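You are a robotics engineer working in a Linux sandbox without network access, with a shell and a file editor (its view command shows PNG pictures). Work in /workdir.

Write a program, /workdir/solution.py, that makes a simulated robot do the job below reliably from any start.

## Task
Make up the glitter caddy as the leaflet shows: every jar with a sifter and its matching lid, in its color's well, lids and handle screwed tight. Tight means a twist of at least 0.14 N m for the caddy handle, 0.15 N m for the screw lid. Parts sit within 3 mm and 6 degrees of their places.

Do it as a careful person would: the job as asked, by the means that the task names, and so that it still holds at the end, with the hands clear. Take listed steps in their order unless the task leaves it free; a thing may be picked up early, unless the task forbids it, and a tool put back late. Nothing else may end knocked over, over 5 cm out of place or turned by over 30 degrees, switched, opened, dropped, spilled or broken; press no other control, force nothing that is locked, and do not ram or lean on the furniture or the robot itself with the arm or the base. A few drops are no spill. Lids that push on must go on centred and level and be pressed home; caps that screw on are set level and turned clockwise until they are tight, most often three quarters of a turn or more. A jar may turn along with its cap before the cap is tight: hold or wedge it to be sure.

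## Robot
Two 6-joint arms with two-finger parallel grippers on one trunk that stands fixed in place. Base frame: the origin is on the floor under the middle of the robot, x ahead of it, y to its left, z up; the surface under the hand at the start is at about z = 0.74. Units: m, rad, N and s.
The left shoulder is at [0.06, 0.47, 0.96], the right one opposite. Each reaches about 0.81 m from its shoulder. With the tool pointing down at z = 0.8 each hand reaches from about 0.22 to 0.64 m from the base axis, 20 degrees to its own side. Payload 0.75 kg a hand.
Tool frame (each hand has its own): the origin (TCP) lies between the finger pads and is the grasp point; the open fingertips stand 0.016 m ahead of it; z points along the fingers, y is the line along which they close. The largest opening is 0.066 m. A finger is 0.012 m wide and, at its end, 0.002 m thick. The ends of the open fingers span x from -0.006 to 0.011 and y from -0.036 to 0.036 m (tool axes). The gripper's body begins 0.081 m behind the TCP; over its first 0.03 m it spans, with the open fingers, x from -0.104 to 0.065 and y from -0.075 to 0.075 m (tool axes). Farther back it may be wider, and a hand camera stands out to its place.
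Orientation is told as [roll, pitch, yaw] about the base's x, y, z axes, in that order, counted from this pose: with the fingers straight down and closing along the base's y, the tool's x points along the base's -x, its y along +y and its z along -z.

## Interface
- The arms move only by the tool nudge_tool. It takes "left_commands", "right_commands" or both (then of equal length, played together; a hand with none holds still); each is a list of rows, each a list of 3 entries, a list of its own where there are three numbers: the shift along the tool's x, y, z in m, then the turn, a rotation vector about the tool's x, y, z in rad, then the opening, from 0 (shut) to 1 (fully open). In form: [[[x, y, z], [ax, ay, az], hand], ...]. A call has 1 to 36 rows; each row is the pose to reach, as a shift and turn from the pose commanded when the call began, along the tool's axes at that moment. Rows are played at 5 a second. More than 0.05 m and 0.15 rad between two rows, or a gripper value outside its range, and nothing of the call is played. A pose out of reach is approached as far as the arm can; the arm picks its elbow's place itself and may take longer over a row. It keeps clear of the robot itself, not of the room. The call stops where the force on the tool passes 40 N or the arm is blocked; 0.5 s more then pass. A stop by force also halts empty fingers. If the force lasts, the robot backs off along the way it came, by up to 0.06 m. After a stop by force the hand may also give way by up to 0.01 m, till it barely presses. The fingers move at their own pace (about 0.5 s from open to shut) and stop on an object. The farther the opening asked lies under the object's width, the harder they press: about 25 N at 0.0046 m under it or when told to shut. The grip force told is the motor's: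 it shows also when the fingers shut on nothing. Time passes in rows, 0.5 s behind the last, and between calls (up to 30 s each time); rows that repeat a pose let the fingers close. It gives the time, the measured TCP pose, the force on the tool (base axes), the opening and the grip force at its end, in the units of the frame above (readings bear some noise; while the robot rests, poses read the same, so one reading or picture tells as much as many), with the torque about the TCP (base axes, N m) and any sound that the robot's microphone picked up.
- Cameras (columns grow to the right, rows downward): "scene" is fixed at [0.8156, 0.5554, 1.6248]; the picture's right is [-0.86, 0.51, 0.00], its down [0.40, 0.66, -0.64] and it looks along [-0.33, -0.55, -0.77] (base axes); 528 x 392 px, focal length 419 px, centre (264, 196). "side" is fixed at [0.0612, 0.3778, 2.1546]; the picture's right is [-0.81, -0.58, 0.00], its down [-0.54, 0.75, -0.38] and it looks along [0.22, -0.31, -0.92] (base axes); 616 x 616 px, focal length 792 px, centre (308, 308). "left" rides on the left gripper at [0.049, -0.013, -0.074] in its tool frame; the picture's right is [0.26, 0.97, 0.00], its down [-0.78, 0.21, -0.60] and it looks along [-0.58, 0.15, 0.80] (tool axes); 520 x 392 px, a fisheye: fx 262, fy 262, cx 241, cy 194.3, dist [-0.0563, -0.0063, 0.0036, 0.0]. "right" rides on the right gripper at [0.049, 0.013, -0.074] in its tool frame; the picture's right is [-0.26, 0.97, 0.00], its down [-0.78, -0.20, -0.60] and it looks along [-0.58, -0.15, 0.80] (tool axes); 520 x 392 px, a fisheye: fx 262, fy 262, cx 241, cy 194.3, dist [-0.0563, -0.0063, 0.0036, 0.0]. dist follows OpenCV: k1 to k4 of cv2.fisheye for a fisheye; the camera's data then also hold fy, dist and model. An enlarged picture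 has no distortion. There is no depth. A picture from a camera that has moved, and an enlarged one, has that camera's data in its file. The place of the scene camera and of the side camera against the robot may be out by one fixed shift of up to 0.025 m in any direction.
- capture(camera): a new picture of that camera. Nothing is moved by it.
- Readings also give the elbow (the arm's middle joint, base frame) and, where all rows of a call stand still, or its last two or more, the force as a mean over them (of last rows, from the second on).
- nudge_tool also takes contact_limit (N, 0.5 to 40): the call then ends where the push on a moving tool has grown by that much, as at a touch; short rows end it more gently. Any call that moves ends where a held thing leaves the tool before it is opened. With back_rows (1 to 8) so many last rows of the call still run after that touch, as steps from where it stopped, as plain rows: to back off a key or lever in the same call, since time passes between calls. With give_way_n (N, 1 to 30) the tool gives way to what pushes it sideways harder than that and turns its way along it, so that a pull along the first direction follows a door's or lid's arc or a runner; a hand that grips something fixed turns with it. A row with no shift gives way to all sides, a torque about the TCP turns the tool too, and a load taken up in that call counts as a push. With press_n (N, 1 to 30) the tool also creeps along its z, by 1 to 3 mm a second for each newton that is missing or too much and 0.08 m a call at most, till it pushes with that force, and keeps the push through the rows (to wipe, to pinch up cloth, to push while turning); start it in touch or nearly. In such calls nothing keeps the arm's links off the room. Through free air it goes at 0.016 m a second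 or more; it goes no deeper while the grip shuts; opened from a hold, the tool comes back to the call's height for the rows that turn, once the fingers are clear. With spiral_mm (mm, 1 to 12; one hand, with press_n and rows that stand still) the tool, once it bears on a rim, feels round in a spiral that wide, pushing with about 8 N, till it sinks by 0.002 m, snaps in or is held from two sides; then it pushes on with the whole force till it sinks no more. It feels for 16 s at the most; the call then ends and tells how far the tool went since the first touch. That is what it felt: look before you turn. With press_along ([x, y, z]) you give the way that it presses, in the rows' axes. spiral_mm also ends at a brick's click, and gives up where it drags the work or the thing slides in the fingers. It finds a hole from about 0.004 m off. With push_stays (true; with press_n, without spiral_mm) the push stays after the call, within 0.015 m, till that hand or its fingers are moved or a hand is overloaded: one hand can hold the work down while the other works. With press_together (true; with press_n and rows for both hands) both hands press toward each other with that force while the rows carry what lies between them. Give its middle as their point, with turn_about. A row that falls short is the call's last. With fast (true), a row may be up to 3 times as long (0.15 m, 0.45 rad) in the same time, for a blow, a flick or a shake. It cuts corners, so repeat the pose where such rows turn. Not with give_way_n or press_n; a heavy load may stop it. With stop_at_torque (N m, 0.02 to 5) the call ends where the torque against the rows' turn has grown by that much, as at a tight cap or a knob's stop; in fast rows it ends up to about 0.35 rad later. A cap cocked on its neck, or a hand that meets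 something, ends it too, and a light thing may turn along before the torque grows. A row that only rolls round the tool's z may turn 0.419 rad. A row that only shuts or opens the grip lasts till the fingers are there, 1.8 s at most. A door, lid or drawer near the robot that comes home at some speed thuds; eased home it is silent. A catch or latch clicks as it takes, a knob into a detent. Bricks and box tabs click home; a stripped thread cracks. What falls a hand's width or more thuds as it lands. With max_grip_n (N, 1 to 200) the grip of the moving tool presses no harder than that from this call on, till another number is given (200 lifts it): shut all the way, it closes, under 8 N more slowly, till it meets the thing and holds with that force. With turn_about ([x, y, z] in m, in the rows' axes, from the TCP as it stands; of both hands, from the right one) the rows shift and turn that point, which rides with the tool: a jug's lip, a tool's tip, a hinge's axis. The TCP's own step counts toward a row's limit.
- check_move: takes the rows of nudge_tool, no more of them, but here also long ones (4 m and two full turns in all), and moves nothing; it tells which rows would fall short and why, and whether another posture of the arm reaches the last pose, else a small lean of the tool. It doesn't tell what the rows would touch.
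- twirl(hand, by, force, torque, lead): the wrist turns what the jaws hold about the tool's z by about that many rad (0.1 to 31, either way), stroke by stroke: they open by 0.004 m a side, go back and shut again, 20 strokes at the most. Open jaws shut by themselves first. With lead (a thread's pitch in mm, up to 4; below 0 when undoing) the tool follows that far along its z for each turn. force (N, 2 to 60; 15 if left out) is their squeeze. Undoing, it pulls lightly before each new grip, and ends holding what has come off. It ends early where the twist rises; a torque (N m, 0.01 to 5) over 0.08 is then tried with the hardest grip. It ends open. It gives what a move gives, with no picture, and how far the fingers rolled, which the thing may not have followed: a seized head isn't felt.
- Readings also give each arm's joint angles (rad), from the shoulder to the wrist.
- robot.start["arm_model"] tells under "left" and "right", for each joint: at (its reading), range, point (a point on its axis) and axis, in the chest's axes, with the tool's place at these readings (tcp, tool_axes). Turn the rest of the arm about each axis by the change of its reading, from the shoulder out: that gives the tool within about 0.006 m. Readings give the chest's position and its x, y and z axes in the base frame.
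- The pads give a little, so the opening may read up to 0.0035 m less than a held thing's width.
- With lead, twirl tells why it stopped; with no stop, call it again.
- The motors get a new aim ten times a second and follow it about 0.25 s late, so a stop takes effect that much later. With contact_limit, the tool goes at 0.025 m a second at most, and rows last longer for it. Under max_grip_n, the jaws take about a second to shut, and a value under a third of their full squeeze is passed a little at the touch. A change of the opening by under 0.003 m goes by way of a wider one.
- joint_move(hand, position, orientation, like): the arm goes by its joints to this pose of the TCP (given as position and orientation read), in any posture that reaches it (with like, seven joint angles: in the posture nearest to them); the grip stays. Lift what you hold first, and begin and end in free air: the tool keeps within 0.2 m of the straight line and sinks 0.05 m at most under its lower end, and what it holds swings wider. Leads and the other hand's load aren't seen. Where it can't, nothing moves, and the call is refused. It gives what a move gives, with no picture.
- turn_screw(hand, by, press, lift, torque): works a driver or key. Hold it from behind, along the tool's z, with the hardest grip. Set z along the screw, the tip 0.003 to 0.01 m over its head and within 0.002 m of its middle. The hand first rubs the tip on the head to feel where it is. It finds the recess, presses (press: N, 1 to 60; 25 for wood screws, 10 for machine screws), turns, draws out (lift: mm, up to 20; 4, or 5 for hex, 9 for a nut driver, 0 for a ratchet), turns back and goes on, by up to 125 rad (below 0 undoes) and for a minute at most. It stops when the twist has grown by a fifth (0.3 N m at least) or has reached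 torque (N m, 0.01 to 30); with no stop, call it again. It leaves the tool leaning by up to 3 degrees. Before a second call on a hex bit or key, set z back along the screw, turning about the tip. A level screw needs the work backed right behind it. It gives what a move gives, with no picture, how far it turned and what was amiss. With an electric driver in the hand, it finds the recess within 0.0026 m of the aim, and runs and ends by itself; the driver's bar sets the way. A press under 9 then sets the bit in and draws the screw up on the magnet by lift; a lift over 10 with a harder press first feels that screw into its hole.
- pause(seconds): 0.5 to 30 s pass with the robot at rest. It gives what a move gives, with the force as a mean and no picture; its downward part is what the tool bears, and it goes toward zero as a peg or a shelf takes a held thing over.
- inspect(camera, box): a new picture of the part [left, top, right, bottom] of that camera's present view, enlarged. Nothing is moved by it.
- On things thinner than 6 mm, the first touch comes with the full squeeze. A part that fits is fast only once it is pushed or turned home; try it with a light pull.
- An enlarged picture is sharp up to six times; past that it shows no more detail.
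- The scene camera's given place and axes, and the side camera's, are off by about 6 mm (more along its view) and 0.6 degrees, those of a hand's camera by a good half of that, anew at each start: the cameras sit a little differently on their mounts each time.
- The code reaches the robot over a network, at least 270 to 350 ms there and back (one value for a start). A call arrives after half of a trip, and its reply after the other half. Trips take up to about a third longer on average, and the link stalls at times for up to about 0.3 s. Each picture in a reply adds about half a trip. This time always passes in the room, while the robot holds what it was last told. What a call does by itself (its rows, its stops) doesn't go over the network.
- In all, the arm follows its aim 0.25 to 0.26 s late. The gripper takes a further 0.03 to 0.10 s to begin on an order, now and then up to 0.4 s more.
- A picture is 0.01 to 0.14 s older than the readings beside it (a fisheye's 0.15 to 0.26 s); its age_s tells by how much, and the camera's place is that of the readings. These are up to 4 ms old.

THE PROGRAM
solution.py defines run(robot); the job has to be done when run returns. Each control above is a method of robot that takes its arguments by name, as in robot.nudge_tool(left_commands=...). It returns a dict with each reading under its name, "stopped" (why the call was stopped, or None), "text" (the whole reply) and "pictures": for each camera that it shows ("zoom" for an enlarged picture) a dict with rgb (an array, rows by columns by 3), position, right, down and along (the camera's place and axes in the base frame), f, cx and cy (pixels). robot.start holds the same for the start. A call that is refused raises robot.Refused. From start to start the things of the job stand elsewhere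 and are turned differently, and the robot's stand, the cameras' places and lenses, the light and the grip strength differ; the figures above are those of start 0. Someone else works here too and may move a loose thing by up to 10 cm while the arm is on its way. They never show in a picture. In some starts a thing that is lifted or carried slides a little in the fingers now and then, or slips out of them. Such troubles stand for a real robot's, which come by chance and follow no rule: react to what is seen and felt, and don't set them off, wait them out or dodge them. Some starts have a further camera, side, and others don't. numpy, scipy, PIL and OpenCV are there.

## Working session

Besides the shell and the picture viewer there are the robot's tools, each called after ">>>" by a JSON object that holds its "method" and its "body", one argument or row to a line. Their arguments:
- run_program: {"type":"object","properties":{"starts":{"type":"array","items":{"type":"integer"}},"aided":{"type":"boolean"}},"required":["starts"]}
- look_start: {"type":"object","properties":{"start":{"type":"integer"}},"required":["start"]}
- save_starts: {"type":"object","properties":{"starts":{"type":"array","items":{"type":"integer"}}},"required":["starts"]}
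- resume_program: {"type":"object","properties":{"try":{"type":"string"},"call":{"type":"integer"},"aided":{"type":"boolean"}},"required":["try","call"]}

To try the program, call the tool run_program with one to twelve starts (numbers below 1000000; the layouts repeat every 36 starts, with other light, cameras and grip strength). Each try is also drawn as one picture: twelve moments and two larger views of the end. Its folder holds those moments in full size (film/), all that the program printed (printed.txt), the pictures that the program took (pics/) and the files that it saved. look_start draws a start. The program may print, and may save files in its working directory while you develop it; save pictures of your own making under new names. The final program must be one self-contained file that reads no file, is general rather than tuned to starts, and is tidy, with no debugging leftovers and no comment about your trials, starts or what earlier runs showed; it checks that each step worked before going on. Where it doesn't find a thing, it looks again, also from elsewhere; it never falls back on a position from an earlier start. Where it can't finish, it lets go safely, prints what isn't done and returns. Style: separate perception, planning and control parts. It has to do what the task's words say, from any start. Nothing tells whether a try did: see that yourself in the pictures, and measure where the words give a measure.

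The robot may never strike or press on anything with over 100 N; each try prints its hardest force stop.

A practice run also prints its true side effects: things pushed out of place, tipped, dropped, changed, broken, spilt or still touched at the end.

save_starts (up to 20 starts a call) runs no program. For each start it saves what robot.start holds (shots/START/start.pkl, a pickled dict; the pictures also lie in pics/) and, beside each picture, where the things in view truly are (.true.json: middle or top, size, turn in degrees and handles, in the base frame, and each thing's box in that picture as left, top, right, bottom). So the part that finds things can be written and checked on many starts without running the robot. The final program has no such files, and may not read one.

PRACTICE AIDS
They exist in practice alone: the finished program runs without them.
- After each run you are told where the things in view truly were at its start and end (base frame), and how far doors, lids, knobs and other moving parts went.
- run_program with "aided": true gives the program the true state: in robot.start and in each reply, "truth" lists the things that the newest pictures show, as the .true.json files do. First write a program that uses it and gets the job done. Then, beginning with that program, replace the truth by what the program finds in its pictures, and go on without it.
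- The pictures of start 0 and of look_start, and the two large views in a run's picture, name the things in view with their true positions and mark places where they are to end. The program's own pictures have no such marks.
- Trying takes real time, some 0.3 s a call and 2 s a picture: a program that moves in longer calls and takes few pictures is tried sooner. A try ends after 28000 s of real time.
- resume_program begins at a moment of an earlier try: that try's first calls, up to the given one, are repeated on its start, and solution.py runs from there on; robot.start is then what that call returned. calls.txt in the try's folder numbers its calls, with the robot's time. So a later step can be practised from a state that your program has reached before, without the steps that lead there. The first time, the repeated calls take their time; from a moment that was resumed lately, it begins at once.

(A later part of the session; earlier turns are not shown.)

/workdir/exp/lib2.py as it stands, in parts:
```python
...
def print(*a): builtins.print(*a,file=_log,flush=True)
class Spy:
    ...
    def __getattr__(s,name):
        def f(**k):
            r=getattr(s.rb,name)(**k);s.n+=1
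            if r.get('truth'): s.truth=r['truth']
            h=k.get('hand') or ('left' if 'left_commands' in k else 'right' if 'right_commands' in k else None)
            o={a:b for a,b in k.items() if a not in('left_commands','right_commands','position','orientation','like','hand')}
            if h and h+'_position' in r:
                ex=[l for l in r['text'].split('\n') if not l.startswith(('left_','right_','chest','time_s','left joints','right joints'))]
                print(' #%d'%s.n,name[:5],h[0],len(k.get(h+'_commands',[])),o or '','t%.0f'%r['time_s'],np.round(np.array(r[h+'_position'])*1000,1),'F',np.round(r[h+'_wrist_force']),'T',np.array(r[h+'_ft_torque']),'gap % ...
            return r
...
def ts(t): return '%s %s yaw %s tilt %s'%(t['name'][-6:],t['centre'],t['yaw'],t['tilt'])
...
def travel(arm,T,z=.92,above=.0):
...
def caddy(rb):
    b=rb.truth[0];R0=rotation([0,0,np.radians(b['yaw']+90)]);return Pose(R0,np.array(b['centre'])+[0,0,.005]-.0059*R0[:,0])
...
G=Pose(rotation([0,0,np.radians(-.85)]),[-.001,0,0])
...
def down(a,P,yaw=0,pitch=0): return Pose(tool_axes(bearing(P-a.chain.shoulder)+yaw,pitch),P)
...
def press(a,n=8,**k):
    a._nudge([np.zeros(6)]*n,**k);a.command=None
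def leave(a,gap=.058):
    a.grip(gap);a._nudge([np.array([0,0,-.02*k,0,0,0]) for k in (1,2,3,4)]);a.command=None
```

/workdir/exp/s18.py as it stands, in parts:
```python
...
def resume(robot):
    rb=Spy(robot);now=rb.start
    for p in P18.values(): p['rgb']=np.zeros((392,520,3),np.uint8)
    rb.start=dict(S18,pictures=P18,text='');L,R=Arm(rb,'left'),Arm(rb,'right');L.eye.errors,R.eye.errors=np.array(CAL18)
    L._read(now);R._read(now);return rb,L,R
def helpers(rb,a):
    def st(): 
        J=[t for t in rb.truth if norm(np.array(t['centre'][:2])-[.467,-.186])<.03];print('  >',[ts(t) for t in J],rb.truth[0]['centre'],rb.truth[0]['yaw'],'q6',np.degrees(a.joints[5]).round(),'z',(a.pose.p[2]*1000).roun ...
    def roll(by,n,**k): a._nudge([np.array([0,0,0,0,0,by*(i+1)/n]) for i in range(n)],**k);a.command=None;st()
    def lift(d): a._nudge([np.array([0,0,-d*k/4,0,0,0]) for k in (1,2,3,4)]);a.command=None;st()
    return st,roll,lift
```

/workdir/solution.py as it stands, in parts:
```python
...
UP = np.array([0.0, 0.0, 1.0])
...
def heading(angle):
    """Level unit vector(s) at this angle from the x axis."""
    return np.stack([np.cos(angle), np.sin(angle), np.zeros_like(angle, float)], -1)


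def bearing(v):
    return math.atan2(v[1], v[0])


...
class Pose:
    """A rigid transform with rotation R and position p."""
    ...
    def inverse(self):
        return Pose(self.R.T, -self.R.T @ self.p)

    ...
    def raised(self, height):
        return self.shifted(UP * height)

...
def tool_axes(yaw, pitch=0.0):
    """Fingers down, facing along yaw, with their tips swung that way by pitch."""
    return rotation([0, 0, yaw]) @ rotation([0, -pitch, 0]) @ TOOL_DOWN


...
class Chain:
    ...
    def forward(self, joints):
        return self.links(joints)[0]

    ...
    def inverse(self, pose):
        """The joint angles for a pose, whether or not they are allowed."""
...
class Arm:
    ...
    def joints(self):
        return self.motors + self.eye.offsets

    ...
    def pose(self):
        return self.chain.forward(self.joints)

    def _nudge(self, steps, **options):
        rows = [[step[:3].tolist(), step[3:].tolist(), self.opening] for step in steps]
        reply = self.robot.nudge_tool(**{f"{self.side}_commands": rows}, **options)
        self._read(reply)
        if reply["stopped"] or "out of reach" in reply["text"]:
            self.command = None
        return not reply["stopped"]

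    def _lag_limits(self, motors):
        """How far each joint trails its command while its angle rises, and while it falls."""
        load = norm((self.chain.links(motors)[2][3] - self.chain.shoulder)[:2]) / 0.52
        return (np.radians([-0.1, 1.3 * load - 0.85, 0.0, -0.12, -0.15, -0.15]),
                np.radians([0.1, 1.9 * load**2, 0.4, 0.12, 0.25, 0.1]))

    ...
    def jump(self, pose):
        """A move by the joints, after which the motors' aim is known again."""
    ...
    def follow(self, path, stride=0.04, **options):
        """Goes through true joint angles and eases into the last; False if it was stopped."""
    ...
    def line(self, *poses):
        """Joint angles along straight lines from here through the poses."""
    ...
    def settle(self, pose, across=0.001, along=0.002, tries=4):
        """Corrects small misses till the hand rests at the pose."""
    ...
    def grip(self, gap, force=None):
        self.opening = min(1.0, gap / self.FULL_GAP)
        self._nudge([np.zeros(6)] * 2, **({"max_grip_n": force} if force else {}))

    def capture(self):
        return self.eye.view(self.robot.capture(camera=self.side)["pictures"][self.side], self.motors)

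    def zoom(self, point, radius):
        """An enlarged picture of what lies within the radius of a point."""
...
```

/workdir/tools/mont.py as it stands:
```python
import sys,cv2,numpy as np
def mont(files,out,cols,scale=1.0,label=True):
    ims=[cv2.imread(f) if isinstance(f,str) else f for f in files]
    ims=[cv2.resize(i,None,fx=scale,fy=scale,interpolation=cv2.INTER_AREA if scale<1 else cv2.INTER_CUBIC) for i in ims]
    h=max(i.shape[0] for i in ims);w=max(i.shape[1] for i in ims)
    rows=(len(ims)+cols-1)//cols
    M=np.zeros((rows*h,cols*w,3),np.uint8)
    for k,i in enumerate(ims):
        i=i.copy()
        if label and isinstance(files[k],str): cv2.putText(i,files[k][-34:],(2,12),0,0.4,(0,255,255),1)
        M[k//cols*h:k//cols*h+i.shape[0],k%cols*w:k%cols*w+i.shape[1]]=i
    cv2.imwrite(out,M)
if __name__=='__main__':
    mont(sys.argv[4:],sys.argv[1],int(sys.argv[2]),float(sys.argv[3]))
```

>>> {"method": "resume_program", "body": {
  "try": "016_start18",
  "call": 56,
  "aided": true
}}

```text
start 18: the program ran to its end; ended at 168 s after 25 calls; force stops 0; side effects: caddy jar purple is still touched; caddy lid purple is still touched; picture: runs/017_start18/film.png
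truly, at the start (base frame, m): caddy base middle [0.506, -0.061, 0.765], turned -87.0 degrees; sifter middle [0.324, 0.15, 0.756], turned 66.0 degrees; sealed glitter jar middle [0.306, 0.316, 0.776], turned -90.0 degrees; sifter middle [0.396, 0.096, 0.756], turned 106.0 degrees; sealed glitter jar middle [0.559, 0.259, 0.776], turned 92.0 degrees; sifter middle [0.32, -0.231, 0.756], turned -1.0 degrees; sealed glitter jar middle [0.448, 0.378, 0.776], turned -116.0 degrees; sifter middle [0.297, -0.177, 0.756], turned 19.0 degrees; sealed glitter jar middle [0.401, 0.286, 0.776], turned -164.0 degrees; sifter middle [0.548, -0.463, 0.756], turned -97.0 degrees; sealed glitter jar middle [0.303, -0.054, 0.776], turned -5.0 degrees; caddy handle middle [0.601, -0.38, 0.804], turned -26.0 degrees; screw lid middle [0.451, -0.387, 0.759], turned -96.0 degrees; screw lid middle [0.723, -0.308, 0.751], turned 67.0 degrees; screw lid middle [0.352, -0.437, 0.759], turned -16.0 degrees; screw lid middle [0.583, -0.219, 0.759], turned -42.0 degrees
truly, at the end (base frame, m): caddy base middle [0.45, -0.129, 0.765], turned -86.0 degrees; sifter middle [0.324, 0.15, 0.756], turned 66.0 degrees; sealed glitter jar middle [0.306, 0.316, 0.776], turned -90.0 degrees; sifter middle [0.396, 0.096, 0.756], turned 106.0 degrees; sealed glitter jar middle [0.559, 0.259, 0.776], turned 92.0 degrees; sifter middle [0.467, -0.185, 0.812], turned 174.0 degrees; sealed glitter jar middle [0.448, 0.378, 0.776], turned -116.0 degrees; sifter middle [0.297, -0.177, 0.756], turned 19.0 degrees; sealed glitter jar middle [0.401, 0.286, 0.776], turned -164.0 degrees; sifter middle [0.548, -0.463, 0.756], turned -97.0 degrees; sealed glitter jar middle [0.467, -0.184, 0.782], turned 157.0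 degrees; caddy handle middle [0.601, -0.38, 0.804], turned -26.0 degrees; screw lid middle [0.451, -0.387, 0.759], turned -96.0 degrees; screw lid middle [0.723, -0.308, 0.751], turned 67.0 degrees; screw lid middle [0.352, -0.437, 0.759], turned -16.0 degrees; screw lid middle [0.583, -0.219, 0.759], turned -42.0 degrees
```

```bash
cd /workdir && D=$(ls -d runs/* | tail -1); cut -c1-520 $D/log.txt | sed "s/'sifter[^']*', //"
```

```text
  > ['er jar [0.467, -0.186, 0.782] yaw -33.0 tilt 0'] [0.449, -0.129, 0.765] -86.0 q6 160.0 z 819.4
 #1 nudge r 4  t121 [ 465.8 -182.7  821.3] F [3. 2. 2.] T [ 0.23 -0.19  0.  ] gap 43.0/32  
  > ['er jar [0.467, -0.186, 0.782] yaw -34.0 tilt 0'] [0.449, -0.129, 0.765] -86.0 q6 161.0 z 819.5
 #2 nudge r 2  t123 [ 464.6 -183.4  821.1] F [ 1.  1. -0.] T [ 0.1  -0.17 -0.06] gap 60.2/0  
 #3 nudge r 4  t124 [ 459.2 -189.   889. ] F [ 1.  2. -4.] T [ 0.17 -0.14 -0.07] gap 60.2/0  
  > ['er jar [0.467, -0.186, 0.782] yaw -34.0 tilt 0'] [0.449, -0.129, 0.765] -86.0 q6 161.0 z 887.6
 #4 joint r 0  t125 [ 456.  -190.8  890.3] F [-6. -4. -1.] T [ 0.12 -0.11  0.01] gap 60.2/0  
 #5 nudge r 18  t130 [ 458.2 -188.8  881.4] F [ 0. -1.  2.] T [-0.12  0.11  0.02] gap 60.2/0  
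 #6 nudge r 17  t134 [ 462.3 -185.7  874.4] F [2. 1. 2.] T [-0.11  0.13  0.01] gap 60.2/0  
 #7 nudge r 17  t138 [ 465.4 -182.4  860.6] F [-0.  0.  3.] T [-0.11  0.12  0.01] gap 60.2/0  
 #8 nudge r 6  t140 [ 465.9 -182.5  824. ] F [-0.  1.  4.] T [-0.11  0.16  0.  ] gap 60.2/0  
 #9 nudge r 2  t142 [ 466.6 -183.4  821.8] F [1. 1. 3.] T [-0.13  0.14  0.  ] gap 60.2/0  
 #10 nudge r 2 {'max_grip_n': 200} t143 [ 466.6 -183.4  820.2] F [1. 2. 5.] T [-0.1   0.06  0.01] gap 43.8/32  
  > ['er jar [0.467, -0.187, 0.782] yaw -34.0 tilt 0'] [0.449, -0.129, 0.765] -86.0 q6 -160.0 z 818.5
 #11 nudge r 4 {'press_n': 6} t145 [ 467.1 -183.5  819.6] F [-0. -1. 10.] T [-0.18  0.22  0.07] gap 43.8/33  
  > ['er jar [0.468, -0.186, 0.782] yaw -37.0 tilt 0'] [0.449, -0.129, 0.765] -86.0 q6 -126.0 z 817.8
 #12 nudge r 4 {'press_n': 6} t146 [ 467.  -183.8  819.3] F [ 0. -0.  7.] T [-0.12  0.19  0.01] gap 43.8/33  
  > ['er jar [0.468, -0.186, 0.782] yaw -37.0 tilt 0'] [0.449, -0.129, 0.765] -86.0 q6 -92.0 z 817.6
 #13 nudge r 4 {'press_n': 6} t148 [ 466.8 -183.9  819.1] F [-1. -1.  9.] T [-0.16  0.15  0.04] gap 43.8/33  
  > ['er jar [0.468, -0.186, 0.782] yaw -37.0 tilt 0'] [0.449, -0.129, 0.765] -86.0 q6 -57.0 z 817.4
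 #14 nudge r 4 {'press_n': 6} t150 [ 466.7 -183.8  818.9] F [-2. -0.  8.] T [-0.07  0.03  0.05] gap 43.8/32  
  > ['er jar [0.468, -0.186, 0.782] yaw -37.0 tilt 0'] [0.449, -0.129, 0.765] -86.0 q6 -40.0 z 817.2
 #15 nudge r 4 {'press_n': 6} t151 [ 466.5 -183.8  818.8] F [-2. -2.  8.] T [-0.17  0.11  0.06] gap 43.8/33  
  > ['er jar [0.468, -0.186, 0.782] yaw -37.0 tilt 0'] [0.449, -0.129, 0.765] -86.0 q6 -23.0 z 817.1
 #16 nudge r 4 {'press_n': 6} t153 [ 465.5 -182.7  818.8] F [-6. -2.  7.] T [ 0.01 -0.18  0.16] gap 43.8/33  
  > ['er jar [0.467, -0.185, 0.782] yaw -49.0 tilt 0'] [0.449, -0.129, 0.765] -86.0 q6 -6.0 z 817.1
 #17 nudge r 4 {'press_n': 6} t155 [ 465.3 -182.6  818.7] F [-5. -1.  9.] T [-0.17  0.1   0.12] gap 43.8/32  
  > ['er jar [0.467, -0.185, 0.782] yaw -66.0 tilt 0'] [0.449, -0.129, 0.765] -86.0 q6 11.0 z 817.0
 #18 nudge r 4 {'press_n': 6} t156 [ 465.5 -183.   818.8] F [-4. -2.  6.] T [-0.05  0.1   0.08] gap 43.8/33  
  > ['er jar [0.467, -0.186, 0.782] yaw -83.0 tilt 0'] [0.449, -0.129, 0.765] -86.0 q6 28.0 z 817.1
 #19 nudge r 4 {'press_n': 6} t158 [ 465.8 -182.7  818.7] F [-3. -1.  9.] T [-0.27  0.32  0.1 ] gap 43.8/33  
  > ['er jar [0.468, -0.186, 0.782] yaw -100.0 tilt 0'] [0.449, -0.129, 0.765] -86.0 q6 46.0 z 817.0
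 #20 nudge r 4 {'press_n': 14} t160 [ 465.8 -181.9  818.2] F [-5. -4. 19.] T [-0.31  0.37  0.24] gap 43.8/33  
  > ['er jar [0.467, -0.185, 0.782] yaw -116.0 tilt 0'] [0.449, -0.129, 0.765] -86.0 q6 62.0 z 816.5
 #21 nudge r 4 {'press_n': 14} t161 [ 465.8 -181.8  818.3] F [-4. -3. 16.] T [-0.3   0.16  0.19] gap 43.8/33  
  > ['er jar [0.467, -0.185, 0.782] yaw -133.0 tilt 0'] [0.449, -0.129, 0.765] -86.0 q6 79.0 z 816.5
 #22 nudge r 4 {'press_n': 14} t163 [ 466.2 -181.9  818.2] F [-4. -2. 15.] T [-0.36  0.33  0.24] gap 43.8/33  
  > ['er jar [0.468, -0.185, 0.782] yaw -150.0 tilt 0'] [0.449, -0.129, 0.765] -86.0 q6 96.0 z 816.4
 #23 nudge r 4 {'press_n': 22} t164 [ 466.3 -180.5  815. ] F [-8. -5. 20.] T [-0.18  0.43  0.22] gap 43.5/32  
  > ['er jar [0.468, -0.185, 0.782] yaw -168.0 tilt 0'] [0.449, -0.129, 0.765] -86.0 q6 113.0 z 813.2
 #24 nudge r 4 {'press_n': 22} t166 [ 467.1 -179.2  813.1] F [-8. -6. 26.] T [-0.19  0.65  0.18] gap 43.4/31  
  > ['er jar [0.468, -0.185, 0.782] yaw 174.0 tilt 1'] [0.45, -0.129, 0.765] -86.0 q6 131.0 z 811.2
 #25 nudge r 4 {'press_n': 22} t168 [ 467.2 -179.1  813.1] F [-9. -5. 21.] T [-0.2   0.43  0.23] gap 43.4/31  
  > ['er jar [0.467, -0.184, 0.782] yaw 157.0 tilt 1'] [0.45, -0.129, 0.765] -86.0 q6 148.0 z 811.2
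```

```bash
cd /workdir && cat >> exp/s18.py <<'EOF'
def relax(a):
    lo,hi=a._lag_limits(a.motors);a.jump(a.chain.forward(a.joints-(lo+hi)/2))
def regrip(a,to=-2.85):
    relax(a);a.grip(.056);by=to-a.joints[5];n=int(abs(by)/.4)+1
    a._nudge([np.array([0,0,0,0,0,by*(i+1)/n]) for i in range(n)]);a.grip(0,200)
EOF
cat > exp/e7.py <<'EOF'
def run(robot):
    rb,L,a=resume(robot);st,roll,lift=helpers(rb,a);a.opening=0
    for n,thr in ((6,.05),(6,.1),(12,.1),(12,.15),(16,.15),(16,.2),(20,.2)):
        regrip(a,a.joints[5]-.6)
        a._nudge([np.zeros(6)]*5+[np.array([0,0,0,0,0,.06*(i+1)]) for i in range(10)],press_n=n,stop_at_torque=thr);st()
    regrip(a);st()
EOF
cat src/*.py exp/lib2.py exp/s18.py exp/e7.py > solution.py && python3 -c "import solution"
```

```text
(no output)
```

>>> {"method": "resume_program", "body": {
  "try": "017_start18",
  "call": 75,
  "aided": true
}}

```text
start 18: the program ran to its end; ended at 224 s after 39 calls; force stops 0; side effects: caddy lid purple is still touched; picture: runs/018_start18/film.png
truly, at the start (base frame, m): caddy base middle [0.506, -0.061, 0.765], turned -87.0 degrees; sifter middle [0.324, 0.15, 0.756], turned 66.0 degrees; sealed glitter jar middle [0.306, 0.316, 0.776], turned -90.0 degrees; sifter middle [0.396, 0.096, 0.756], turned 106.0 degrees; sealed glitter jar middle [0.559, 0.259, 0.776], turned 92.0 degrees; sifter middle [0.32, -0.231, 0.756], turned -1.0 degrees; sealed glitter jar middle [0.448, 0.378, 0.776], turned -116.0 degrees; sifter middle [0.297, -0.177, 0.756], turned 19.0 degrees; sealed glitter jar middle [0.401, 0.286, 0.776], turned -164.0 degrees; sifter middle [0.548, -0.463, 0.756], turned -97.0 degrees; sealed glitter jar middle [0.303, -0.054, 0.776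], turned -5.0 degrees; caddy handle middle [0.601, -0.38, 0.804], turned -26.0 degrees; screw lid middle [0.451, -0.387, 0.759], turned -96.0 degrees; screw lid middle [0.723, -0.308, 0.751], turned 67.0 degrees; screw lid middle [0.352, -0.437, 0.759], turned -16.0 degrees; screw lid middle [0.583, -0.219, 0.759], turned -42.0 degrees
truly, at the end (base frame, m): caddy base middle [0.452, -0.127, 0.765], turned -85.0 degrees; sifter middle [0.324, 0.15, 0.756], turned 66.0 degrees; sealed glitter jar middle [0.306, 0.316, 0.776], turned -90.0 degrees; sifter middle [0.396, 0.096, 0.756], turned 106.0 degrees; sealed glitter jar middle [0.559, 0.259, 0.776], turned 92.0 degrees; sealed glitter jar middle [0.448, 0.378, 0.776], turned -116.0 degrees; sifter middle [0.297, -0.177, 0.756], turned 19.0 degrees; sealed glitter jar middle [0.401, 0.286, 0.776], turned -164.0 degrees; sifter middle [0.548, -0.463, 0.756], turned -97.0 degrees; sealed glitter jar middle [0.471, -0.185, 0.782], turned -149.0 degrees; caddy handle middle [0.601, -0.38, 0.804], turned -26.0 degrees; screw lid middle [0.451, -0.387, 0.759], turned -96.0 degrees; screw lid middle [0.723, -0.308, 0.751], turned 67.0 degrees; screw lid middle [0.352, -0.437, 0.759], turned -16.0 degrees; screw lid middle [0.583, -0.219, 0.759], turned -42.0 degrees; screw lid middle [0.471, -0.186, 0.811], turned 142.0 degrees
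```

```bash
cd /workdir && D=$(ls -d runs/* | tail -1); cut -c1-330 $D/log.txt | sed "s/'sifter[^']*', //"
```

```text
 #1 joint r 0  t159 [ 465.5 -182.6  818.8] F [-1. -1.  1.] T [ 0.17 -0.15  0.01] gap 43.8/33  
 #2 nudge r 2  t160 [ 465.5 -182.6  818.8] F [ 4.  2. -0.] T [-0.14  0.14  0.03] gap 55.8/0  
 #3 nudge r 2  t162 [ 465.3 -182.5  818.6] F [ 0. -1. -0.] T [ 0.11 -0.13  0.  ] gap 55.8/0  
 #4 nudge r 2 {'max_grip_n': 200} t164 [ 465.5 -182.7  818.6] F [4. 2. 1.] T [-0.1   0.13  0.06] gap 43.2/33  
 #5 nudge r 15 {'press_n': 6, 'stop_at_torque': 0.05} t166 [ 466.1 -183.1  818.6] F [ 1. -0.  3.] T [-0.08 -0.01 -0.01] gap 43.2/33 stopped in row 8 (right hand): the torque grew by the amount asked; the commanded pose is now the measured one ['stopped in row 8 (right hand): the torque grew by the amount asked; the commanded pos
  > ['er jar [0.468, -0.186, 0.782] yaw -102.0 tilt 0', 'ew lid [0.468, -0.186, 0.811] yaw -170.0 tilt 0'] [0.449, -0.129, 0.765] -86.0 q6 13.0 z 816.9
 #6 joint r 0  t167 [ 466.1 -183.1  818.7] F [3. 2. 2.] T [-0.12  0.1   0.03] gap 43.2/33  
 #7 nudge r 2  t169 [ 466.2 -183.1  818.5] F [ 4.  2. -0.] T [-0.13  0.12  0.04] gap 56.2/0  
 #8 nudge r 2  t170 [ 465.8 -183.7  818.1] F [ 0.  0. -1.] T [ 0.02 -0.1   0.04] gap 56.2/0  
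 #9 nudge r 2 {'max_grip_n': 200} t172 [ 465.9 -183.7  818. ] F [5. 2. 1.] T [-0.18  0.16  0.03] gap 43.0/33  
 #10 nudge r 15 {'press_n': 6, 'stop_at_torque': 0.1} t176 [ 466.1 -183.   818. ] F [ 0. -0.  3.] T [-0.12  0.01 -0.02] gap 43.0/33 stopped in row 13 (right hand): the torque grew by the amount asked; the commanded pose is now the measured one ['stopped in row 13 (right hand): the torque grew by the amount asked; the commanded p
  > ['er jar [0.468, -0.185, 0.782] yaw -123.0 tilt 1', 'ew lid [0.468, -0.185, 0.811] yaw 169.0 tilt 1'] [0.449, -0.129, 0.765] -86.0 q6 0.0 z 816.2
 #11 joint r 0  t177 [ 466.1 -183.   818.1] F [3. 2. 3.] T [-0.14  0.02  0.02] gap 43.0/33  
 #12 nudge r 2  t179 [ 466.2 -182.9  818.1] F [ 4.  3. -1.] T [-0.14  0.13  0.04] gap 56.2/0  
 #13 nudge r 2  t180 [ 465.9 -183.5  818. ] F [2. 2. 0.] T [-0.05  0.01 -0.02] gap 56.2/0  
 #14 nudge r 2 {'max_grip_n': 200} t182 [ 465.9 -183.5  817.9] F [4. 3. 1.] T [-0.17  0.15  0.02] gap 43.5/33  
 #15 nudge r 15 {'press_n': 12, 'stop_at_torque': 0.1} t185 [ 466.7 -182.1  817.8] F [ 0. -1.  4.] T [-0.02 -0.05 -0.02] gap 43.4/32 stopped in row 9 (right hand): the torque grew by the amount asked; the commanded pose is now the measured one ['stopped in row 9 (right hand): the torque grew by the amount asked; the commanded po
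  > ['er jar [0.468, -0.185, 0.782] yaw -128.0 tilt 1', 'ew lid [0.468, -0.185, 0.811] yaw 163.0 tilt 1'] [0.449, -0.129, 0.765] -86.0 q6 -26.0 z 816.0
 #16 joint r 0  t186 [ 466.7 -182.2  817.9] F [3. 2. 3.] T [-0.12  0.12 -0.02] gap 43.4/32  
 #17 nudge r 2  t187 [ 466.7 -182.2  817.9] F [4. 2. 1.] T [-0.12  0.13  0.01] gap 56.3/0  
 #18 nudge r 2  t188 [ 466.4 -182.5  817.8] F [-1. -1.  0.] T [ 0.06 -0.2   0.05] gap 56.3/0  
 #19 nudge r 2 {'max_grip_n': 200} t190 [ 466.4 -182.3  817.7] F [4. 3. 1.] T [-0.09  0.14  0.05] gap 43.8/33  
 #20 nudge r 15 {'press_n': 12, 'stop_at_torque': 0.15} t194 [ 467.6 -180.7  816.2] F [-0. -0.  3.] T [-0.05 -0.17  0.01] gap 43.2/31 stopped in row 11 (right hand): the torque grew by the amount asked; the commanded pose is now the measured one ['stopped in row 11 (right hand): the torque grew by the amount asked; the commanded
  > ['er jar [0.469, -0.185, 0.782] yaw -138.0 tilt 1', 'ew lid [0.469, -0.185, 0.811] yaw 153.0 tilt 1'] [0.45, -0.128, 0.765] -86.0 q6 -45.0 z 814.3
 #21 joint r 0  t195 [ 467.6 -180.7  816.3] F [4. 3. 2.] T [-0.11  0.09  0.02] gap 43.2/31  
 #22 nudge r 2  t197 [ 467.8 -180.6  816.3] F [5. 3. 0.] T [-0.13  0.16  0.03] gap 56.2/0  
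 #23 nudge r 2  t198 [ 467.8 -181.   816.2] F [2. 2. 0.] T [-0.07  0.17 -0.04] gap 56.2/0  
 #24 nudge r 2 {'max_grip_n': 200} t200 [ 467.8 -180.9  816.2] F [4. 3. 2.] T [-0.13  0.12  0.07] gap 43.7/33  
 #25 nudge r 15 {'press_n': 16, 'stop_at_torque': 0.15} t203 [ 468.8 -180.5  814.5] F [0. 1. 5.] T [-0.04  0.04 -0.04] gap 43.4/32 stopped in row 9 (right hand): the torque grew by the amount asked; the commanded pose is now the measured one ['stopped in row 9 (right hand): the torque grew by the amount asked; the commanded pose
  > ['er jar [0.471, -0.184, 0.782] yaw -143.0 tilt 0', 'ew lid [0.471, -0.184, 0.811] yaw 148.0 tilt 0'] [0.451, -0.127, 0.765] -85.0 q6 -70.0 z 812.5
 #26 joint r 0  t204 [ 468.8 -180.5  814.6] F [4. 2. 2.] T [-0.13  0.14  0.01] gap 43.4/32  
 #27 nudge r 2  t205 [ 468.8 -180.5  814.5] F [4. 3. 0.] T [-0.12  0.1   0.02] gap 56.3/0  
 #28 nudge r 2  t206 [ 468.6 -180.5  814.5] F [ 1.  1. -1.] T [ 0.   -0.02  0.01] gap 56.3/0  
 #29 nudge r 2 {'max_grip_n': 200} t208 [ 468.8 -180.9  814.4] F [ 1.  0. -0.] T [-0.13  0.12  0.06] gap 43.8/33  
 #30 nudge r 15 {'press_n': 16, 'stop_at_torque': 0.2} t211 [ 470.3 -181.6  812.8] F [ 0. -0.  5.] T [-0.13 -0.05 -0.01] gap 43.2/31 stopped in row 10 (right hand): the torque grew by the amount asked; the commanded pose is now the measured one ['stopped in row 10 (right hand): the torque grew by the amount asked; the commanded 
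  > ['er jar [0.471, -0.183, 0.782] yaw -149.0 tilt 0', 'ew lid [0.471, -0.183, 0.811] yaw 142.0 tilt 0'] [0.452, -0.127, 0.765] -85.0 q6 -93.0 z 810.8
 #31 joint r 0  t212 [ 470.3 -181.6  812.9] F [3. 3. 2.] T [-0.21  0.12  0.02] gap 43.2/31  
 #32 nudge r 2  t214 [ 470.3 -181.6  812.8] F [4. 2. 1.] T [-0.13  0.11  0.  ] gap 56.2/0  
 #33 nudge r 2  t215 [ 470.3 -181.7  812.7] F [5. 3. 1.] T [-0.11  0.15 -0.01] gap 56.2/0  
 #34 nudge r 2 {'max_grip_n': 200} t216 [ 470.4 -181.6  812.6] F [4. 2. 0.] T [-0.14  0.17  0.03] gap 43.5/33  
 #35 nudge r 15 {'press_n': 20, 'stop_at_torque': 0.2} t219 [ 473.1 -182.6  811.6] F [0. 1. 4.] T [-0.24  0.01  0.  ] gap 43.2/32 stopped in row 9 (right hand): the torque grew by the amount asked; the commanded pose is now the measured one ['stopped in row 9 (right hand): the torque grew by the amount asked; the commanded pose 
  > ['er jar [0.472, -0.184, 0.782] yaw -151.0 tilt 0', 'ew lid [0.472, -0.184, 0.811] yaw 140.0 tilt 0'] [0.452, -0.127, 0.765] -85.0 q6 -120.0 z 809.5
 #36 joint r 0  t220 [ 473.2 -182.6  811.7] F [4. 2. 3.] T [-0.28  0.14  0.06] gap 43.2/32  
 #37 nudge r 2  t222 [ 473.3 -182.6  811.6] F [3. 2. 1.] T [-0.13  0.1   0.05] gap 56.2/0  
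 #38 nudge r 2  t223 [ 472.6 -182.6  811.5] F [-1. -1.  0.] T [ 0.01 -0.1   0.03] gap 56.2/0  
 #39 nudge r 2 {'max_grip_n': 200} t224 [ 472.6 -182.4  811.6] F [1. 1. 1.] T [-0.15  0.13 -0.01] gap 43.8/33  
  > ['er jar [0.471, -0.185, 0.782] yaw -149.0 tilt 1', 'ew lid [0.471, -0.186, 0.811] yaw 142.0 tilt 1'] [0.452, -0.127, 0.765] -85.0 q6 -163.0 z 809.5
```

```bash
cd /workdir
cat > exp/e7.py <<'EOF'
def run(robot):
    rb,L,a=resume(robot);a.opening=0
    H=lambda:[t for t in rb.truth if 'handle' in t['name']][0]
    def st(): print('  >',np.round((np.array(H()['centre'])-caddy(rb).p)*1000),ts(H()),ts(rb.truth[0]),'q6',np.degrees(a.joints[5]).round(),'z',(a.pose.p[2]*1000).round(1))
    def roll(by,n,**k): a._nudge([np.array([0,0,0,0,0,by*(i+1)/n]) for i in range(n)],**k);a.command=None;st()
    leave(a);a.capture()
    T=down(a,G@np.array(H()['centre'])+UP*.052);a.opening=1
    travel(a,T.raised(.04));a.follow(a.line(T.raised(.004)),stride=.012);a.settle(T,.001);a.grip(0,200);st()
    a.follow(a.line(T.raised(.08)),stride=.02);st();a.zoom(a.pose.p+.06*a.pose.z,.07)
    T=down(a,G@caddy(rb).p+UP*(.108+.02),2.8);travel(a,T.raised(.03),1.0);st()
    rel=a.pose.inverse()@(G@np.array(H()['centre']));print(rel*1000);a.zoom(a.pose.p+.08*a.pose.z,.06)
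    a.follow(a.line(T.raised(.003)),stride=.008);a.settle(T,.001,.004);st()
    press(a,10,press_n=3);st()
    for k in range(7): roll(.8,5,press_n=4)
    regrip(a)
    for k in range(7): roll(.8,5,press_n=4,stop_at_torque=.2)
    regrip(a)
    for k in range(7): roll(.8,5,press_n=4,stop_at_torque=.2)
EOF
sed -i "s/'left joints','right joints'/'left joints','right joints','stopped'/; s/,r\['stopped'\] or '',ex or ''/,(r['stopped'] or '')[:70],ex or ''/" exp/lib2.py
cat src/*.py exp/lib2.py exp/s18.py exp/e7.py > solution.py && python3 -c "import solution"
```

```text
(no output)
```

>>> {"method": "resume_program", "body": {
  "try": "017_start18",
  "call": 75,
  "aided": true
}}

```text
start 18: the program ran to its end; ended at 242 s after 44 calls; force stops 0; side effects: caddy handle is still touched; picture: runs/019_start18/film.png
truly, at the start (base frame, m): caddy base middle [0.506, -0.061, 0.765], turned -87.0 degrees; sifter middle [0.324, 0.15, 0.756], turned 66.0 degrees; sealed glitter jar middle [0.306, 0.316, 0.776], turned -90.0 degrees; sifter middle [0.396, 0.096, 0.756], turned 106.0 degrees; sealed glitter jar middle [0.559, 0.259, 0.776], turned 92.0 degrees; sifter middle [0.32, -0.231, 0.756], turned -1.0 degrees; sealed glitter jar middle [0.448, 0.378, 0.776], turned -116.0 degrees; sifter middle [0.297, -0.177, 0.756], turned 19.0 degrees; sealed glitter jar middle [0.401, 0.286, 0.776], turned -164.0 degrees; sifter middle [0.548, -0.463, 0.756], turned -97.0 degrees; sealed glitter jar middle [0.303, -0.054, 0.776], turned -5.0 degrees; caddy handle middle [0.601, -0.38, 0.804], turned -26.0 degrees; screw lid middle [0.451, -0.387, 0.759], turned -96.0 degrees; screw lid middle [0.723, -0.308, 0.751], turned 67.0 degrees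; screw lid middle [0.352, -0.437, 0.759], turned -16.0 degrees; screw lid middle [0.583, -0.219, 0.759], turned -42.0 degrees
truly, at the end (base frame, m): caddy base middle [0.452, -0.121, 0.765], turned -94.0 degrees; sifter middle [0.324, 0.15, 0.756], turned 66.0 degrees; sealed glitter jar middle [0.306, 0.316, 0.776], turned -90.0 degrees; sifter middle [0.396, 0.096, 0.756], turned 106.0 degrees; sealed glitter jar middle [0.559, 0.259, 0.776], turned 92.0 degrees; sealed glitter jar middle [0.448, 0.378, 0.776], turned -116.0 degrees; sifter middle [0.297, -0.177, 0.756], turned 19.0 degrees; sealed glitter jar middle [0.401, 0.286, 0.776], turned -164.0 degrees; sifter middle [0.548, -0.463, 0.756], turned -97.0 degrees; sealed glitter jar middle [0.463, -0.18, 0.782], turned -108.0 degrees; caddy handle middle [0.447, -0.121, 0.827], turned -72.0 degrees; screw lid middle [0.451, -0.387, 0.759], turned -96.0 degrees; screw lid middle [0.723, -0.308, 0.751], turned 67.0 degrees; screw lid middle [0.352, -0.437, 0.759], turned -16.0 degrees; screw lid middle [0.583, -0.219, 0.759], turned -42.0 degrees; screw lid middle [0.463, -0.18, 0.811], turned -176.0 degrees
```

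```bash
cd /workdir && D=$(ls -d runs/* | tail -1); cut -c1-330 $D/log.txt | sed "s/handle \[[^]]*\]//; s/'stop_at_torque'/sat/"
```

```text
 #1 nudge r 2  t159 [ 466.1 -183.7  815. ] F [-1.  0.  2.] T [-0.09  0.16 -0.01] gap 57.8/0  
 #2 nudge r 4  t161 [ 460.4 -190.3  878.2] F [ 1.  0. -5.] T [ 0.13 -0.11 -0.04] gap 57.8/0  
 #4 joint r 0  t163 [ 457.7 -192.4  879.5] F [-2. -1. -0.] T [ 0.11 -0.18  0.  ] gap 57.8/0  
 #5 nudge r 11  t166 [ 602.1 -380.9  897.9] F [-0.  0.  3.] T [-0.07  0.18 -0.01] gap 65.8/0  
 #6 nudge r 6  t168 [ 601.1 -379.9  861.4] F [1. 1. 2.] T [0.04 0.23 0.01] gap 65.8/0  
 #7 nudge r 3  t169 [ 601.2 -380.8  857.4] F [ 2. -0.  2.] T [ 0.03  0.19 -0.02] gap 65.8/0  
 #8 nudge r 2 {'max_grip_n': 200} t171 [ 600.6 -380.6  856. ] F [-1.  0.  4.] T [ 0.04  0.23 -0.04] gap 32.2/33  
  > [ 158. -251.   34.]  yaw -26.0 tilt 0 y base [0.449, -0.129, 0.765] yaw -86.0 tilt 0 q6 0.0 z 854.2
 #9 nudge r 7  t173 [ 600.2 -380.4  935. ] F [ 2. -0. -4.] T [-0.04 -0.21  0.02] gap 32.2/33  
  > [ 157. -251.  113.]  yaw -26.0 tilt 1 y base [0.449, -0.129, 0.765] yaw -86.0 tilt 0 q6 0.0 z 933.2
 #11 nudge r 18  t178 [ 528.2 -219.4  999.9] F [13.  7.  2.] T [-0.03  0.11 -0.03] gap 32.2/33  
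 #12 nudge r 17  t182 [ 439.5 -122.7  930.9] F [-0.  0.  3.] T [-0.07  0.18  0.01] gap 32.2/33  
  > [ -2.   1. 108.]  yaw 167.0 tilt 1 y base [0.449, -0.129, 0.765] yaw -86.0 tilt 0 q6 -160.0 z 929.1
[-0.9   0.76 51.14]
 #14 nudge r 6  t185 [ 440.8 -124.9  903.1] F [-0.  1.  2.] T [-0.07  0.19 -0.02] gap 32.2/33  
  > [-1. -1. 81.]  yaw 167.0 tilt 1 y base [0.449, -0.129, 0.765] yaw -86.0 tilt 0 q6 -161.0 z 901.4
 #15 nudge r 10 {'press_n': 3} t188 [ 443.3 -124.1  890.3] F [ 0. -0.  5.] T [ 0.17 -0.17  0.02] gap 32.2/33  
  > [ 1. -1. 68.]  yaw 167.0 tilt 1 y base [0.449, -0.129, 0.765] yaw -86.0 tilt 0 q6 -161.0 z 888.6
 #16 nudge r 5 {'press_n': 4} t190 [ 442.1 -124.7  886.6] F [0. 1. 2.] T [-0.06  0.16 -0.04] gap 32.2/33  
  > [-0.  0. 64.]  yaw 121.0 tilt 1 y base [0.449, -0.129, 0.765] yaw -86.0 tilt 0 q6 -115.0 z 884.9
 #17 nudge r 5 {'press_n': 4} t192 [ 441.1 -124.6  881.6] F [-6. -5.  8.] T [ 0.06 -0.35  0.04] gap 32.2/33  
  > [-0.  0. 60.]  yaw 76.0 tilt 0 y base [0.449, -0.128, 0.765] yaw -87.0 tilt 0 q6 -70.0 z 879.9
 #18 nudge r 5 {'press_n': 4} t193 [ 440.4 -124.1  881.7] F [-6. -4.  6.] T [-0.06 -0.25  0.02] gap 32.2/33  
  > [-0.  0. 60.]  yaw 30.0 tilt 0 y base [0.449, -0.127, 0.765] yaw -88.0 tilt 0 q6 -24.0 z 880.0
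 #19 nudge r 5 {'press_n': 4} t195 [ 439.6 -123.4  881.5] F [-6. -4.  6.] T [-0.29 -0.17  0.04] gap 32.2/33  
  > [-0.  0. 59.]  yaw -15.0 tilt 0 y base [0.449, -0.127, 0.765] yaw -88.0 tilt 0 q6 22.0 z 879.8
 #20 nudge r 5 {'press_n': 4} t197 [ 439.7 -122.4  881.2] F [-5. -4.  5.] T [-0.34  0.07  0.11] gap 32.2/34  
  > [-0.  0. 59.]  yaw -61.0 tilt 0 y base [0.449, -0.127, 0.765] yaw -88.0 tilt 0 q6 68.0 z 879.5
 #21 nudge r 5 {'press_n': 4} t199 [ 440.3 -121.8  881.2] F [-5. -6.  4.] T [ 0.14 -0.16  0.04] gap 32.2/33  
  > [-0.  0. 59.]  yaw -107.0 tilt 0 y base [0.449, -0.127, 0.765] yaw -88.0 tilt 0 q6 114.0 z 879.4
 #22 nudge r 5 {'press_n': 4} t201 [ 441.5 -121.7  881. ] F [2. 2. 8.] T [-0.13  0.21  0.  ] gap 32.2/34  
  > [-0.  0. 59.]  yaw -153.0 tilt 0 y base [0.449, -0.127, 0.765] yaw -88.0 tilt 0 q6 160.0 z 879.2
 #23 joint r 0  t202 [ 441.5 -121.6  881.2] F [4. 3. 2.] T [-0.06  0.03 -0.02] gap 32.2/33  
 #24 nudge r 2  t203 [ 441.4 -121.7  881.2] F [4. 3. 2.] T [-0.03  0.18 -0.03] gap 56.2/0  
 #25 nudge r 15  t207 [ 440.9 -122.5  880.3] F [-3. -3. -1.] T [ 0.08 -0.03  0.01] gap 56.2/0  
 #26 nudge r 2 {'max_grip_n': 200} t209 [ 440.7 -122.6  880.6] F [-6. -5.  1.] T [ 0.21 -0.09 -0.04] gap 32.2/34  
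 #27 nudge r 5 {'press_n': 4, sat: 0.2} t210 [ 442.9 -121.8  879.8] F [-2. -3. 14.] T [-0.48  0.37  0.04] gap 32.2/33  
  > [-0.  0. 59.]  yaw 162.0 tilt 0 y base [0.451, -0.126, 0.765] yaw -89.0 tilt 0 q6 -118.0 z 878.0
 #28 nudge r 5 {'press_n': 4, sat: 0.2} t212 [ 442.5 -122.1  879.8] F [-2. -2.  4.] T [-0.15 -0.09  0.09] gap 32.2/33  
  > [-0.  0. 59.]  yaw 116.0 tilt 0 y base [0.451, -0.126, 0.765] yaw -89.0 tilt 0 q6 -72.0 z 877.9
 #29 nudge r 5 {'press_n': 4, sat: 0.2} t214 [ 442.6 -120.9  879.5] F [-3. -3.  4.] T [-0.12 -0.3   0.04] gap 32.2/33  
  > [-0.  0. 59.]  yaw 71.0 tilt 0 y base [0.451, -0.125, 0.765] yaw -90.0 tilt 0 q6 -27.0 z 877.6
 #30 nudge r 5 {'press_n': 4, sat: 0.2} t216 [ 442.6 -120.3  879.2] F [-5. -4.  7.] T [-0.25 -0.1   0.05] gap 32.2/33  
  > [-0. -0. 58.]  yaw 25.0 tilt 0 y base [0.451, -0.124, 0.765] yaw -91.0 tilt 0 q6 19.0 z 877.3
 #31 nudge r 5 {'press_n': 4, sat: 0.2} t218 [ 442.5 -120.1  878.8] F [-6. -6.  6.] T [-0.16  0.03  0.01] gap 32.2/33  
  > [-0. -0. 58.]  yaw -21.0 tilt 0 y base [0.451, -0.124, 0.765] yaw -91.0 tilt 0 q6 66.0 z 876.9
 #32 nudge r 5 {'press_n': 4, sat: 0.2} t220 [ 442.8 -119.8  878.7] F [-2. -2.  4.] T [-0.24  0.23  0.08] gap 32.2/33  
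  > [-0. -0. 58.]  yaw -67.0 tilt 0 y base [0.451, -0.124, 0.765] yaw -91.0 tilt 0 q6 111.0 z 876.8
 #33 nudge r 5 {'press_n': 4, sat: 0.2} t222 [ 443.  -119.6  878.3] F [-0. -0.  7.] T [-0.25  0.    0.02] gap 32.2/34  
  > [-0. -0. 58.]  yaw -113.0 tilt 0 y base [0.451, -0.124, 0.765] yaw -91.0 tilt 0 q6 157.0 z 876.4
 #34 joint r 0  t222 [ 442.9 -119.5  878.5] F [5. 4. 3.] T [-0.1   0.06  0.  ] gap 32.2/33  
 #35 nudge r 2  t224 [ 442.9 -119.5  878.4] F [ 4.  4. -0.] T [-0.08  0.18  0.01] gap 56.2/0  
 #36 nudge r 14  t228 [ 442.2 -119.9  877.8] F [4. 4. 1.] T [-0.07  0.13 -0.01] gap 56.2/0  
 #37 nudge r 2 {'max_grip_n': 200} t229 [ 442.1 -120.1  877.5] F [-2. -3.  0.] T [ 0.25 -0.09 -0.04] gap 32.2/33  
 #38 nudge r 5 {'press_n': 4, sat: 0.2} t231 [ 442.8 -119.6  877. ] F [-4. -4.  5.] T [-0.09 -0.15  0.03] gap 32.2/33  
  > [-0. -0. 58.]  yaw -158.0 tilt 0 y base [0.452, -0.124, 0.765] yaw -92.0 tilt 0 q6 -118.0 z 875.1
 #39 nudge r 5 {'press_n': 4, sat: 0.2} t233 [ 442.9 -119.3  876.8] F [-3. -3.  2.] T [-0.07 -0.18  0.02] gap 32.2/33  
  > [-0. -0. 58.]  yaw 157.0 tilt 0 y base [0.452, -0.124, 0.765] yaw -92.0 tilt 0 q6 -72.0 z 874.9
 #40 nudge r 5 {'press_n': 4, sat: 0.2} t235 [ 443.7 -119.2  876.4] F [-5. -4.  8.] T [-0.25 -0.16  0.03] gap 32.2/33  
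  > [-0.  1. 57.]  yaw 111.0 tilt 0 y base [0.452, -0.124, 0.765] yaw -93.0 tilt 0 q6 -26.0 z 874.4
 #41 nudge r 5 {'press_n': 4, sat: 0.2} t237 [ 444.1 -118.9  875.9] F [ 1.  1. 11.] T [-0.42  0.15  0.02] gap 32.2/32  
  > [-0. -0. 57.]  yaw 66.0 tilt 0 y base [0.452, -0.123, 0.765] yaw -93.0 tilt 0 q6 19.0 z 873.9
 #42 nudge r 5 {'press_n': 4, sat: 0.2} t238 [ 444.2 -119.   875.3] F [-2. -3.  7.] T [-0.51  0.2   0.08] gap 32.2/33  
  > [-0. -0. 57.]  yaw 20.0 tilt 0 y base [0.452, -0.123, 0.765] yaw -93.0 tilt 0 q6 65.0 z 873.3
 #43 nudge r 5 {'press_n': 4, sat: 0.2} t240 [ 444.2 -118.9  875.1] F [-2. -2.  8.] T [-0.32  0.12  0.04] gap 32.2/33  
  > [-0.  1. 57.]  yaw -26.0 tilt 0 y base [0.452, -0.123, 0.765] yaw -93.0 tilt 0 q6 111.0 z 873.1
 #44 nudge r 5 {'press_n': 4, sat: 0.2} t242 [ 444.2 -117.4  875.1] F [0. 1. 8.] T [-0.2  -0.13  0.02] gap 32.2/32  
  > [ 1. -0. 57.]  yaw -71.0 tilt 0 y base [0.452, -0.121, 0.765] yaw -94.0 tilt 0 q6 157.0 z 873.1
```

```bash
cd /workdir && tail -1 runs/019_start18/calls.txt; cat > exp/e7.py <<'EOF'
def run(robot):
    rb,L,a=resume(robot);a.opening=0
    H=lambda:[t for t in rb.truth if 'handle' in t['name']][0]
    def st(): print('  >',np.round((np.array(H()['centre'])-caddy(rb).p)*1000),ts(H()),ts(rb.truth[0]),'q6',np.degrees(a.joints[5]).round(),'z',(a.pose.p[2]*1000).round(1))
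    def roll(by,n,**k): r=a._nudge([np.array([0,0,0,0,0,by*(i+1)/n]) for i in range(n)],**k);a.command=None;st();return r
    for k in range(3):
        regrip(a)
        if not roll(5.7,30,press_n=8,stop_at_torque=.22): break
    regrip(a);roll(.6,12,press_n=8,stop_at_torque=.22)
    regrip(a);roll(.6,12,press_n=8,stop_at_torque=.3)
    relax(a);leave(a);st();a.capture()
    L.jump(L.pose);J=G@caddy(rb).p
    R=tool_axes(bearing(J-L.chain.shoulder),.8);travel(L,Pose(R,J+UP*.1-.2*heading(bearing(J-L.chain.shoulder))));L.zoom(J+UP*.15,.2)
    travel(a,Pose(tool_axes(-1.),a.pose.p),.95);L.zoom(J+UP*.22,.2)
    travel(a,Pose(tool_axes(.57),a.pose.p),.95);L.zoom(J+UP*.22,.2)
EOF
cat src/*.py exp/lib2.py exp/s18.py exp/e7.py > solution.py && python3 -c "import solution"
```

```text
119 242.1 s nudge_tool
```

>>> {"method": "resume_program", "body": {
  "try": "019_start18",
  "call": 119,
  "aided": true
}}

```text
start 18: the program crashed; ended at 277 s after 21 calls; force stops 0; side effects: none; picture: runs/020_start18/film.png
truly, at the start (base frame, m): caddy base middle [0.506, -0.061, 0.765], turned -87.0 degrees; sifter middle [0.324, 0.15, 0.756], turned 66.0 degrees; sealed glitter jar middle [0.306, 0.316, 0.776], turned -90.0 degrees; sifter middle [0.396, 0.096, 0.756], turned 106.0 degrees; sealed glitter jar middle [0.559, 0.259, 0.776], turned 92.0 degrees; sifter middle [0.32, -0.231, 0.756], turned -1.0 degrees; sealed glitter jar middle [0.448, 0.378, 0.776], turned -116.0 degrees; sifter middle [0.297, -0.177, 0.756], turned 19.0 degrees; sealed glitter jar middle [0.401, 0.286, 0.776], turned -164.0 degrees; sifter middle [0.548, -0.463, 0.756], turned -97.0 degrees; sealed glitter jar middle [0.303, -0.054, 0.776], turned -5.0 degrees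; caddy handle middle [0.601, -0.38, 0.804], turned -26.0 degrees; screw lid middle [0.451, -0.387, 0.759], turned -96.0 degrees; screw lid middle [0.723, -0.308, 0.751], turned 67.0 degrees; screw lid middle [0.352, -0.437, 0.759], turned -16.0 degrees; screw lid middle [0.583, -0.219, 0.759], turned -42.0 degrees
truly, at the end (base frame, m): caddy base middle [0.46, -0.12, 0.765], turned -103.0 degrees; sifter middle [0.324, 0.15, 0.756], turned 66.0 degrees; sealed glitter jar middle [0.306, 0.316, 0.776], turned -90.0 degrees; sifter middle [0.396, 0.096, 0.756], turned 106.0 degrees; sealed glitter jar middle [0.559, 0.259, 0.776], turned 92.0 degrees; sealed glitter jar middle [0.448, 0.378, 0.776], turned -116.0 degrees; sifter middle [0.297, -0.177, 0.756], turned 19.0 degrees; sealed glitter jar middle [0.401, 0.286, 0.776], turned -164.0 degrees; sifter middle [0.548, -0.463, 0.756], turned -97.0 degrees; sealed glitter jar middle [0.462, -0.18, 0.782], turned -117.0 degrees; caddy handle middle [0.454, -0.119, 0.826], turned 88.0 degrees; screw lid middle [0.451, -0.387, 0.759], turned -96.0 degrees; screw lid middle [0.723, -0.308, 0.751], turned 67.0 degrees; screw lid middle [0.352, -0.437, 0.759], turned -16.0 degrees; screw lid middle [0.583, -0.219, 0.759], turned -42.0 degrees; screw lid middle [0.462, -0.18, 0.811], turned 176.0 degrees
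Traceback (most recent call last):
  File "solution.py", line 756, in run
    R=tool_axes(bearing(J-L.chain.shoulder),.8);travel(L,Pose(R,J+UP*.1-.2*heading(bearing(J-L.chain.shoulder))));L.zoom(J+UP*.15,.2)
                                                ~~~~~~^^^^^^^^^^^^^^^^^^^^^^^^^^^^^^^^^^^^^^^^^^^^^^^^^^^^^^^^^^^
  File "solution.py", line 682, in travel
    return arm.follow(arm.line(A)+jpath(ch.inverse(A),ch.inverse(B))+[ch.inverse(B.toward(T,k/6)) for k in range(1,7)])
           ~~~~~~~~~~^^^^^^^^^^^^^^^^^^^^^^^^^^^^^^^^^^^^^^^^^^^^^^^^^^^^^^^^^^^^^^^^^^^^^^^^^^^^^^^^^^^^^^^^^^^^^^^^^^
  File "solution.py", line 603, in follow
    self._nudge(steps, **options)
    ~~~~~~~~~~~^^^^^^^^^^^^^^^^^^
  File "solution.py", line 555, in _nudge
    reply = self.robot.nudge_tool(**{f"{self.side}_commands": rows}, **options)
  File "solution.py", line 650, in f
    r=getattr(s.rb,name)(**k);s.n+=1
Refused: row 15 steps farther than a row can; nothing moved
```

```bash
cd /workdir && D=$(ls -d runs/* | tail -1); cut -c1-330 $D/log.txt | sed "s/handle \[[^]]*\]//; s/'stop_at_torque'/sat/" | grep -E "press|>"; python3 tools/mont.py view/m.png 3 0.9 $(ls runs/019_start18/pics/*zoom.png $D/pics/*zoom.png $D/pics/*right.png| grep -v 000_) && echo ok
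```

```text
 #5 nudge r 30 {'press_n': 8, sat: 0.22} t255 [ 449.2 -118.2  869.3] F [-2. -2. -0.] T [ 0.02 -0.11 -0.19] gap 30.6/33 stopped in row 19 (right hand): the torque grew by the amount asked; t 
  > [-0.  0. 56.]  yaw 99.0 tilt 0 y base [0.456, -0.123, 0.765] yaw -96.0 tilt 0 q6 27.0 z 867.1
 #10 nudge r 12 {'press_n': 8, sat: 0.22} t264 [ 450.5 -116.9  868.5] F [0. 1. 2.] T [-0.01 -0.13 -0.14] gap 30.2/32 stopped in row 4 (right hand): the torque grew by the amount asked; th 
  > [-0.  0. 56.]  yaw 94.0 tilt 0 y base [0.458, -0.122, 0.765] yaw -98.0 tilt 0 q6 -157.0 z 866.3
 #15 nudge r 12 {'press_n': 8, sat: 0.3} t271 [ 452.6 -115.   867.8] F [2. 2. 2.] T [-0.01 -0.11 -0.13] gap 30.1/33 stopped in row 4 (right hand): the torque grew by the amount asked; th 
  > [-0. -0. 56.]  yaw 88.0 tilt 0 y base [0.46, -0.12, 0.765] yaw -103.0 tilt 0 q6 -156.0 z 865.5
  > [-0. -0. 56.]  yaw 88.0 tilt 0 y base [0.46, -0.12, 0.765] yaw -103.0 tilt 0 q6 -156.0 z 933.8
okls: cannot access 'runs/020_start18/pics/*zoom.png': No such file or directory
```

```bash
cd /workdir
python3 tools/mont.py view/m.png 4 0.75 runs/020_start18/pics/*_right.png shots/18/pics/000_left.png $(ls runs/019_start18/pics/*zoom.png) && echo ok
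```

```text
ok
```

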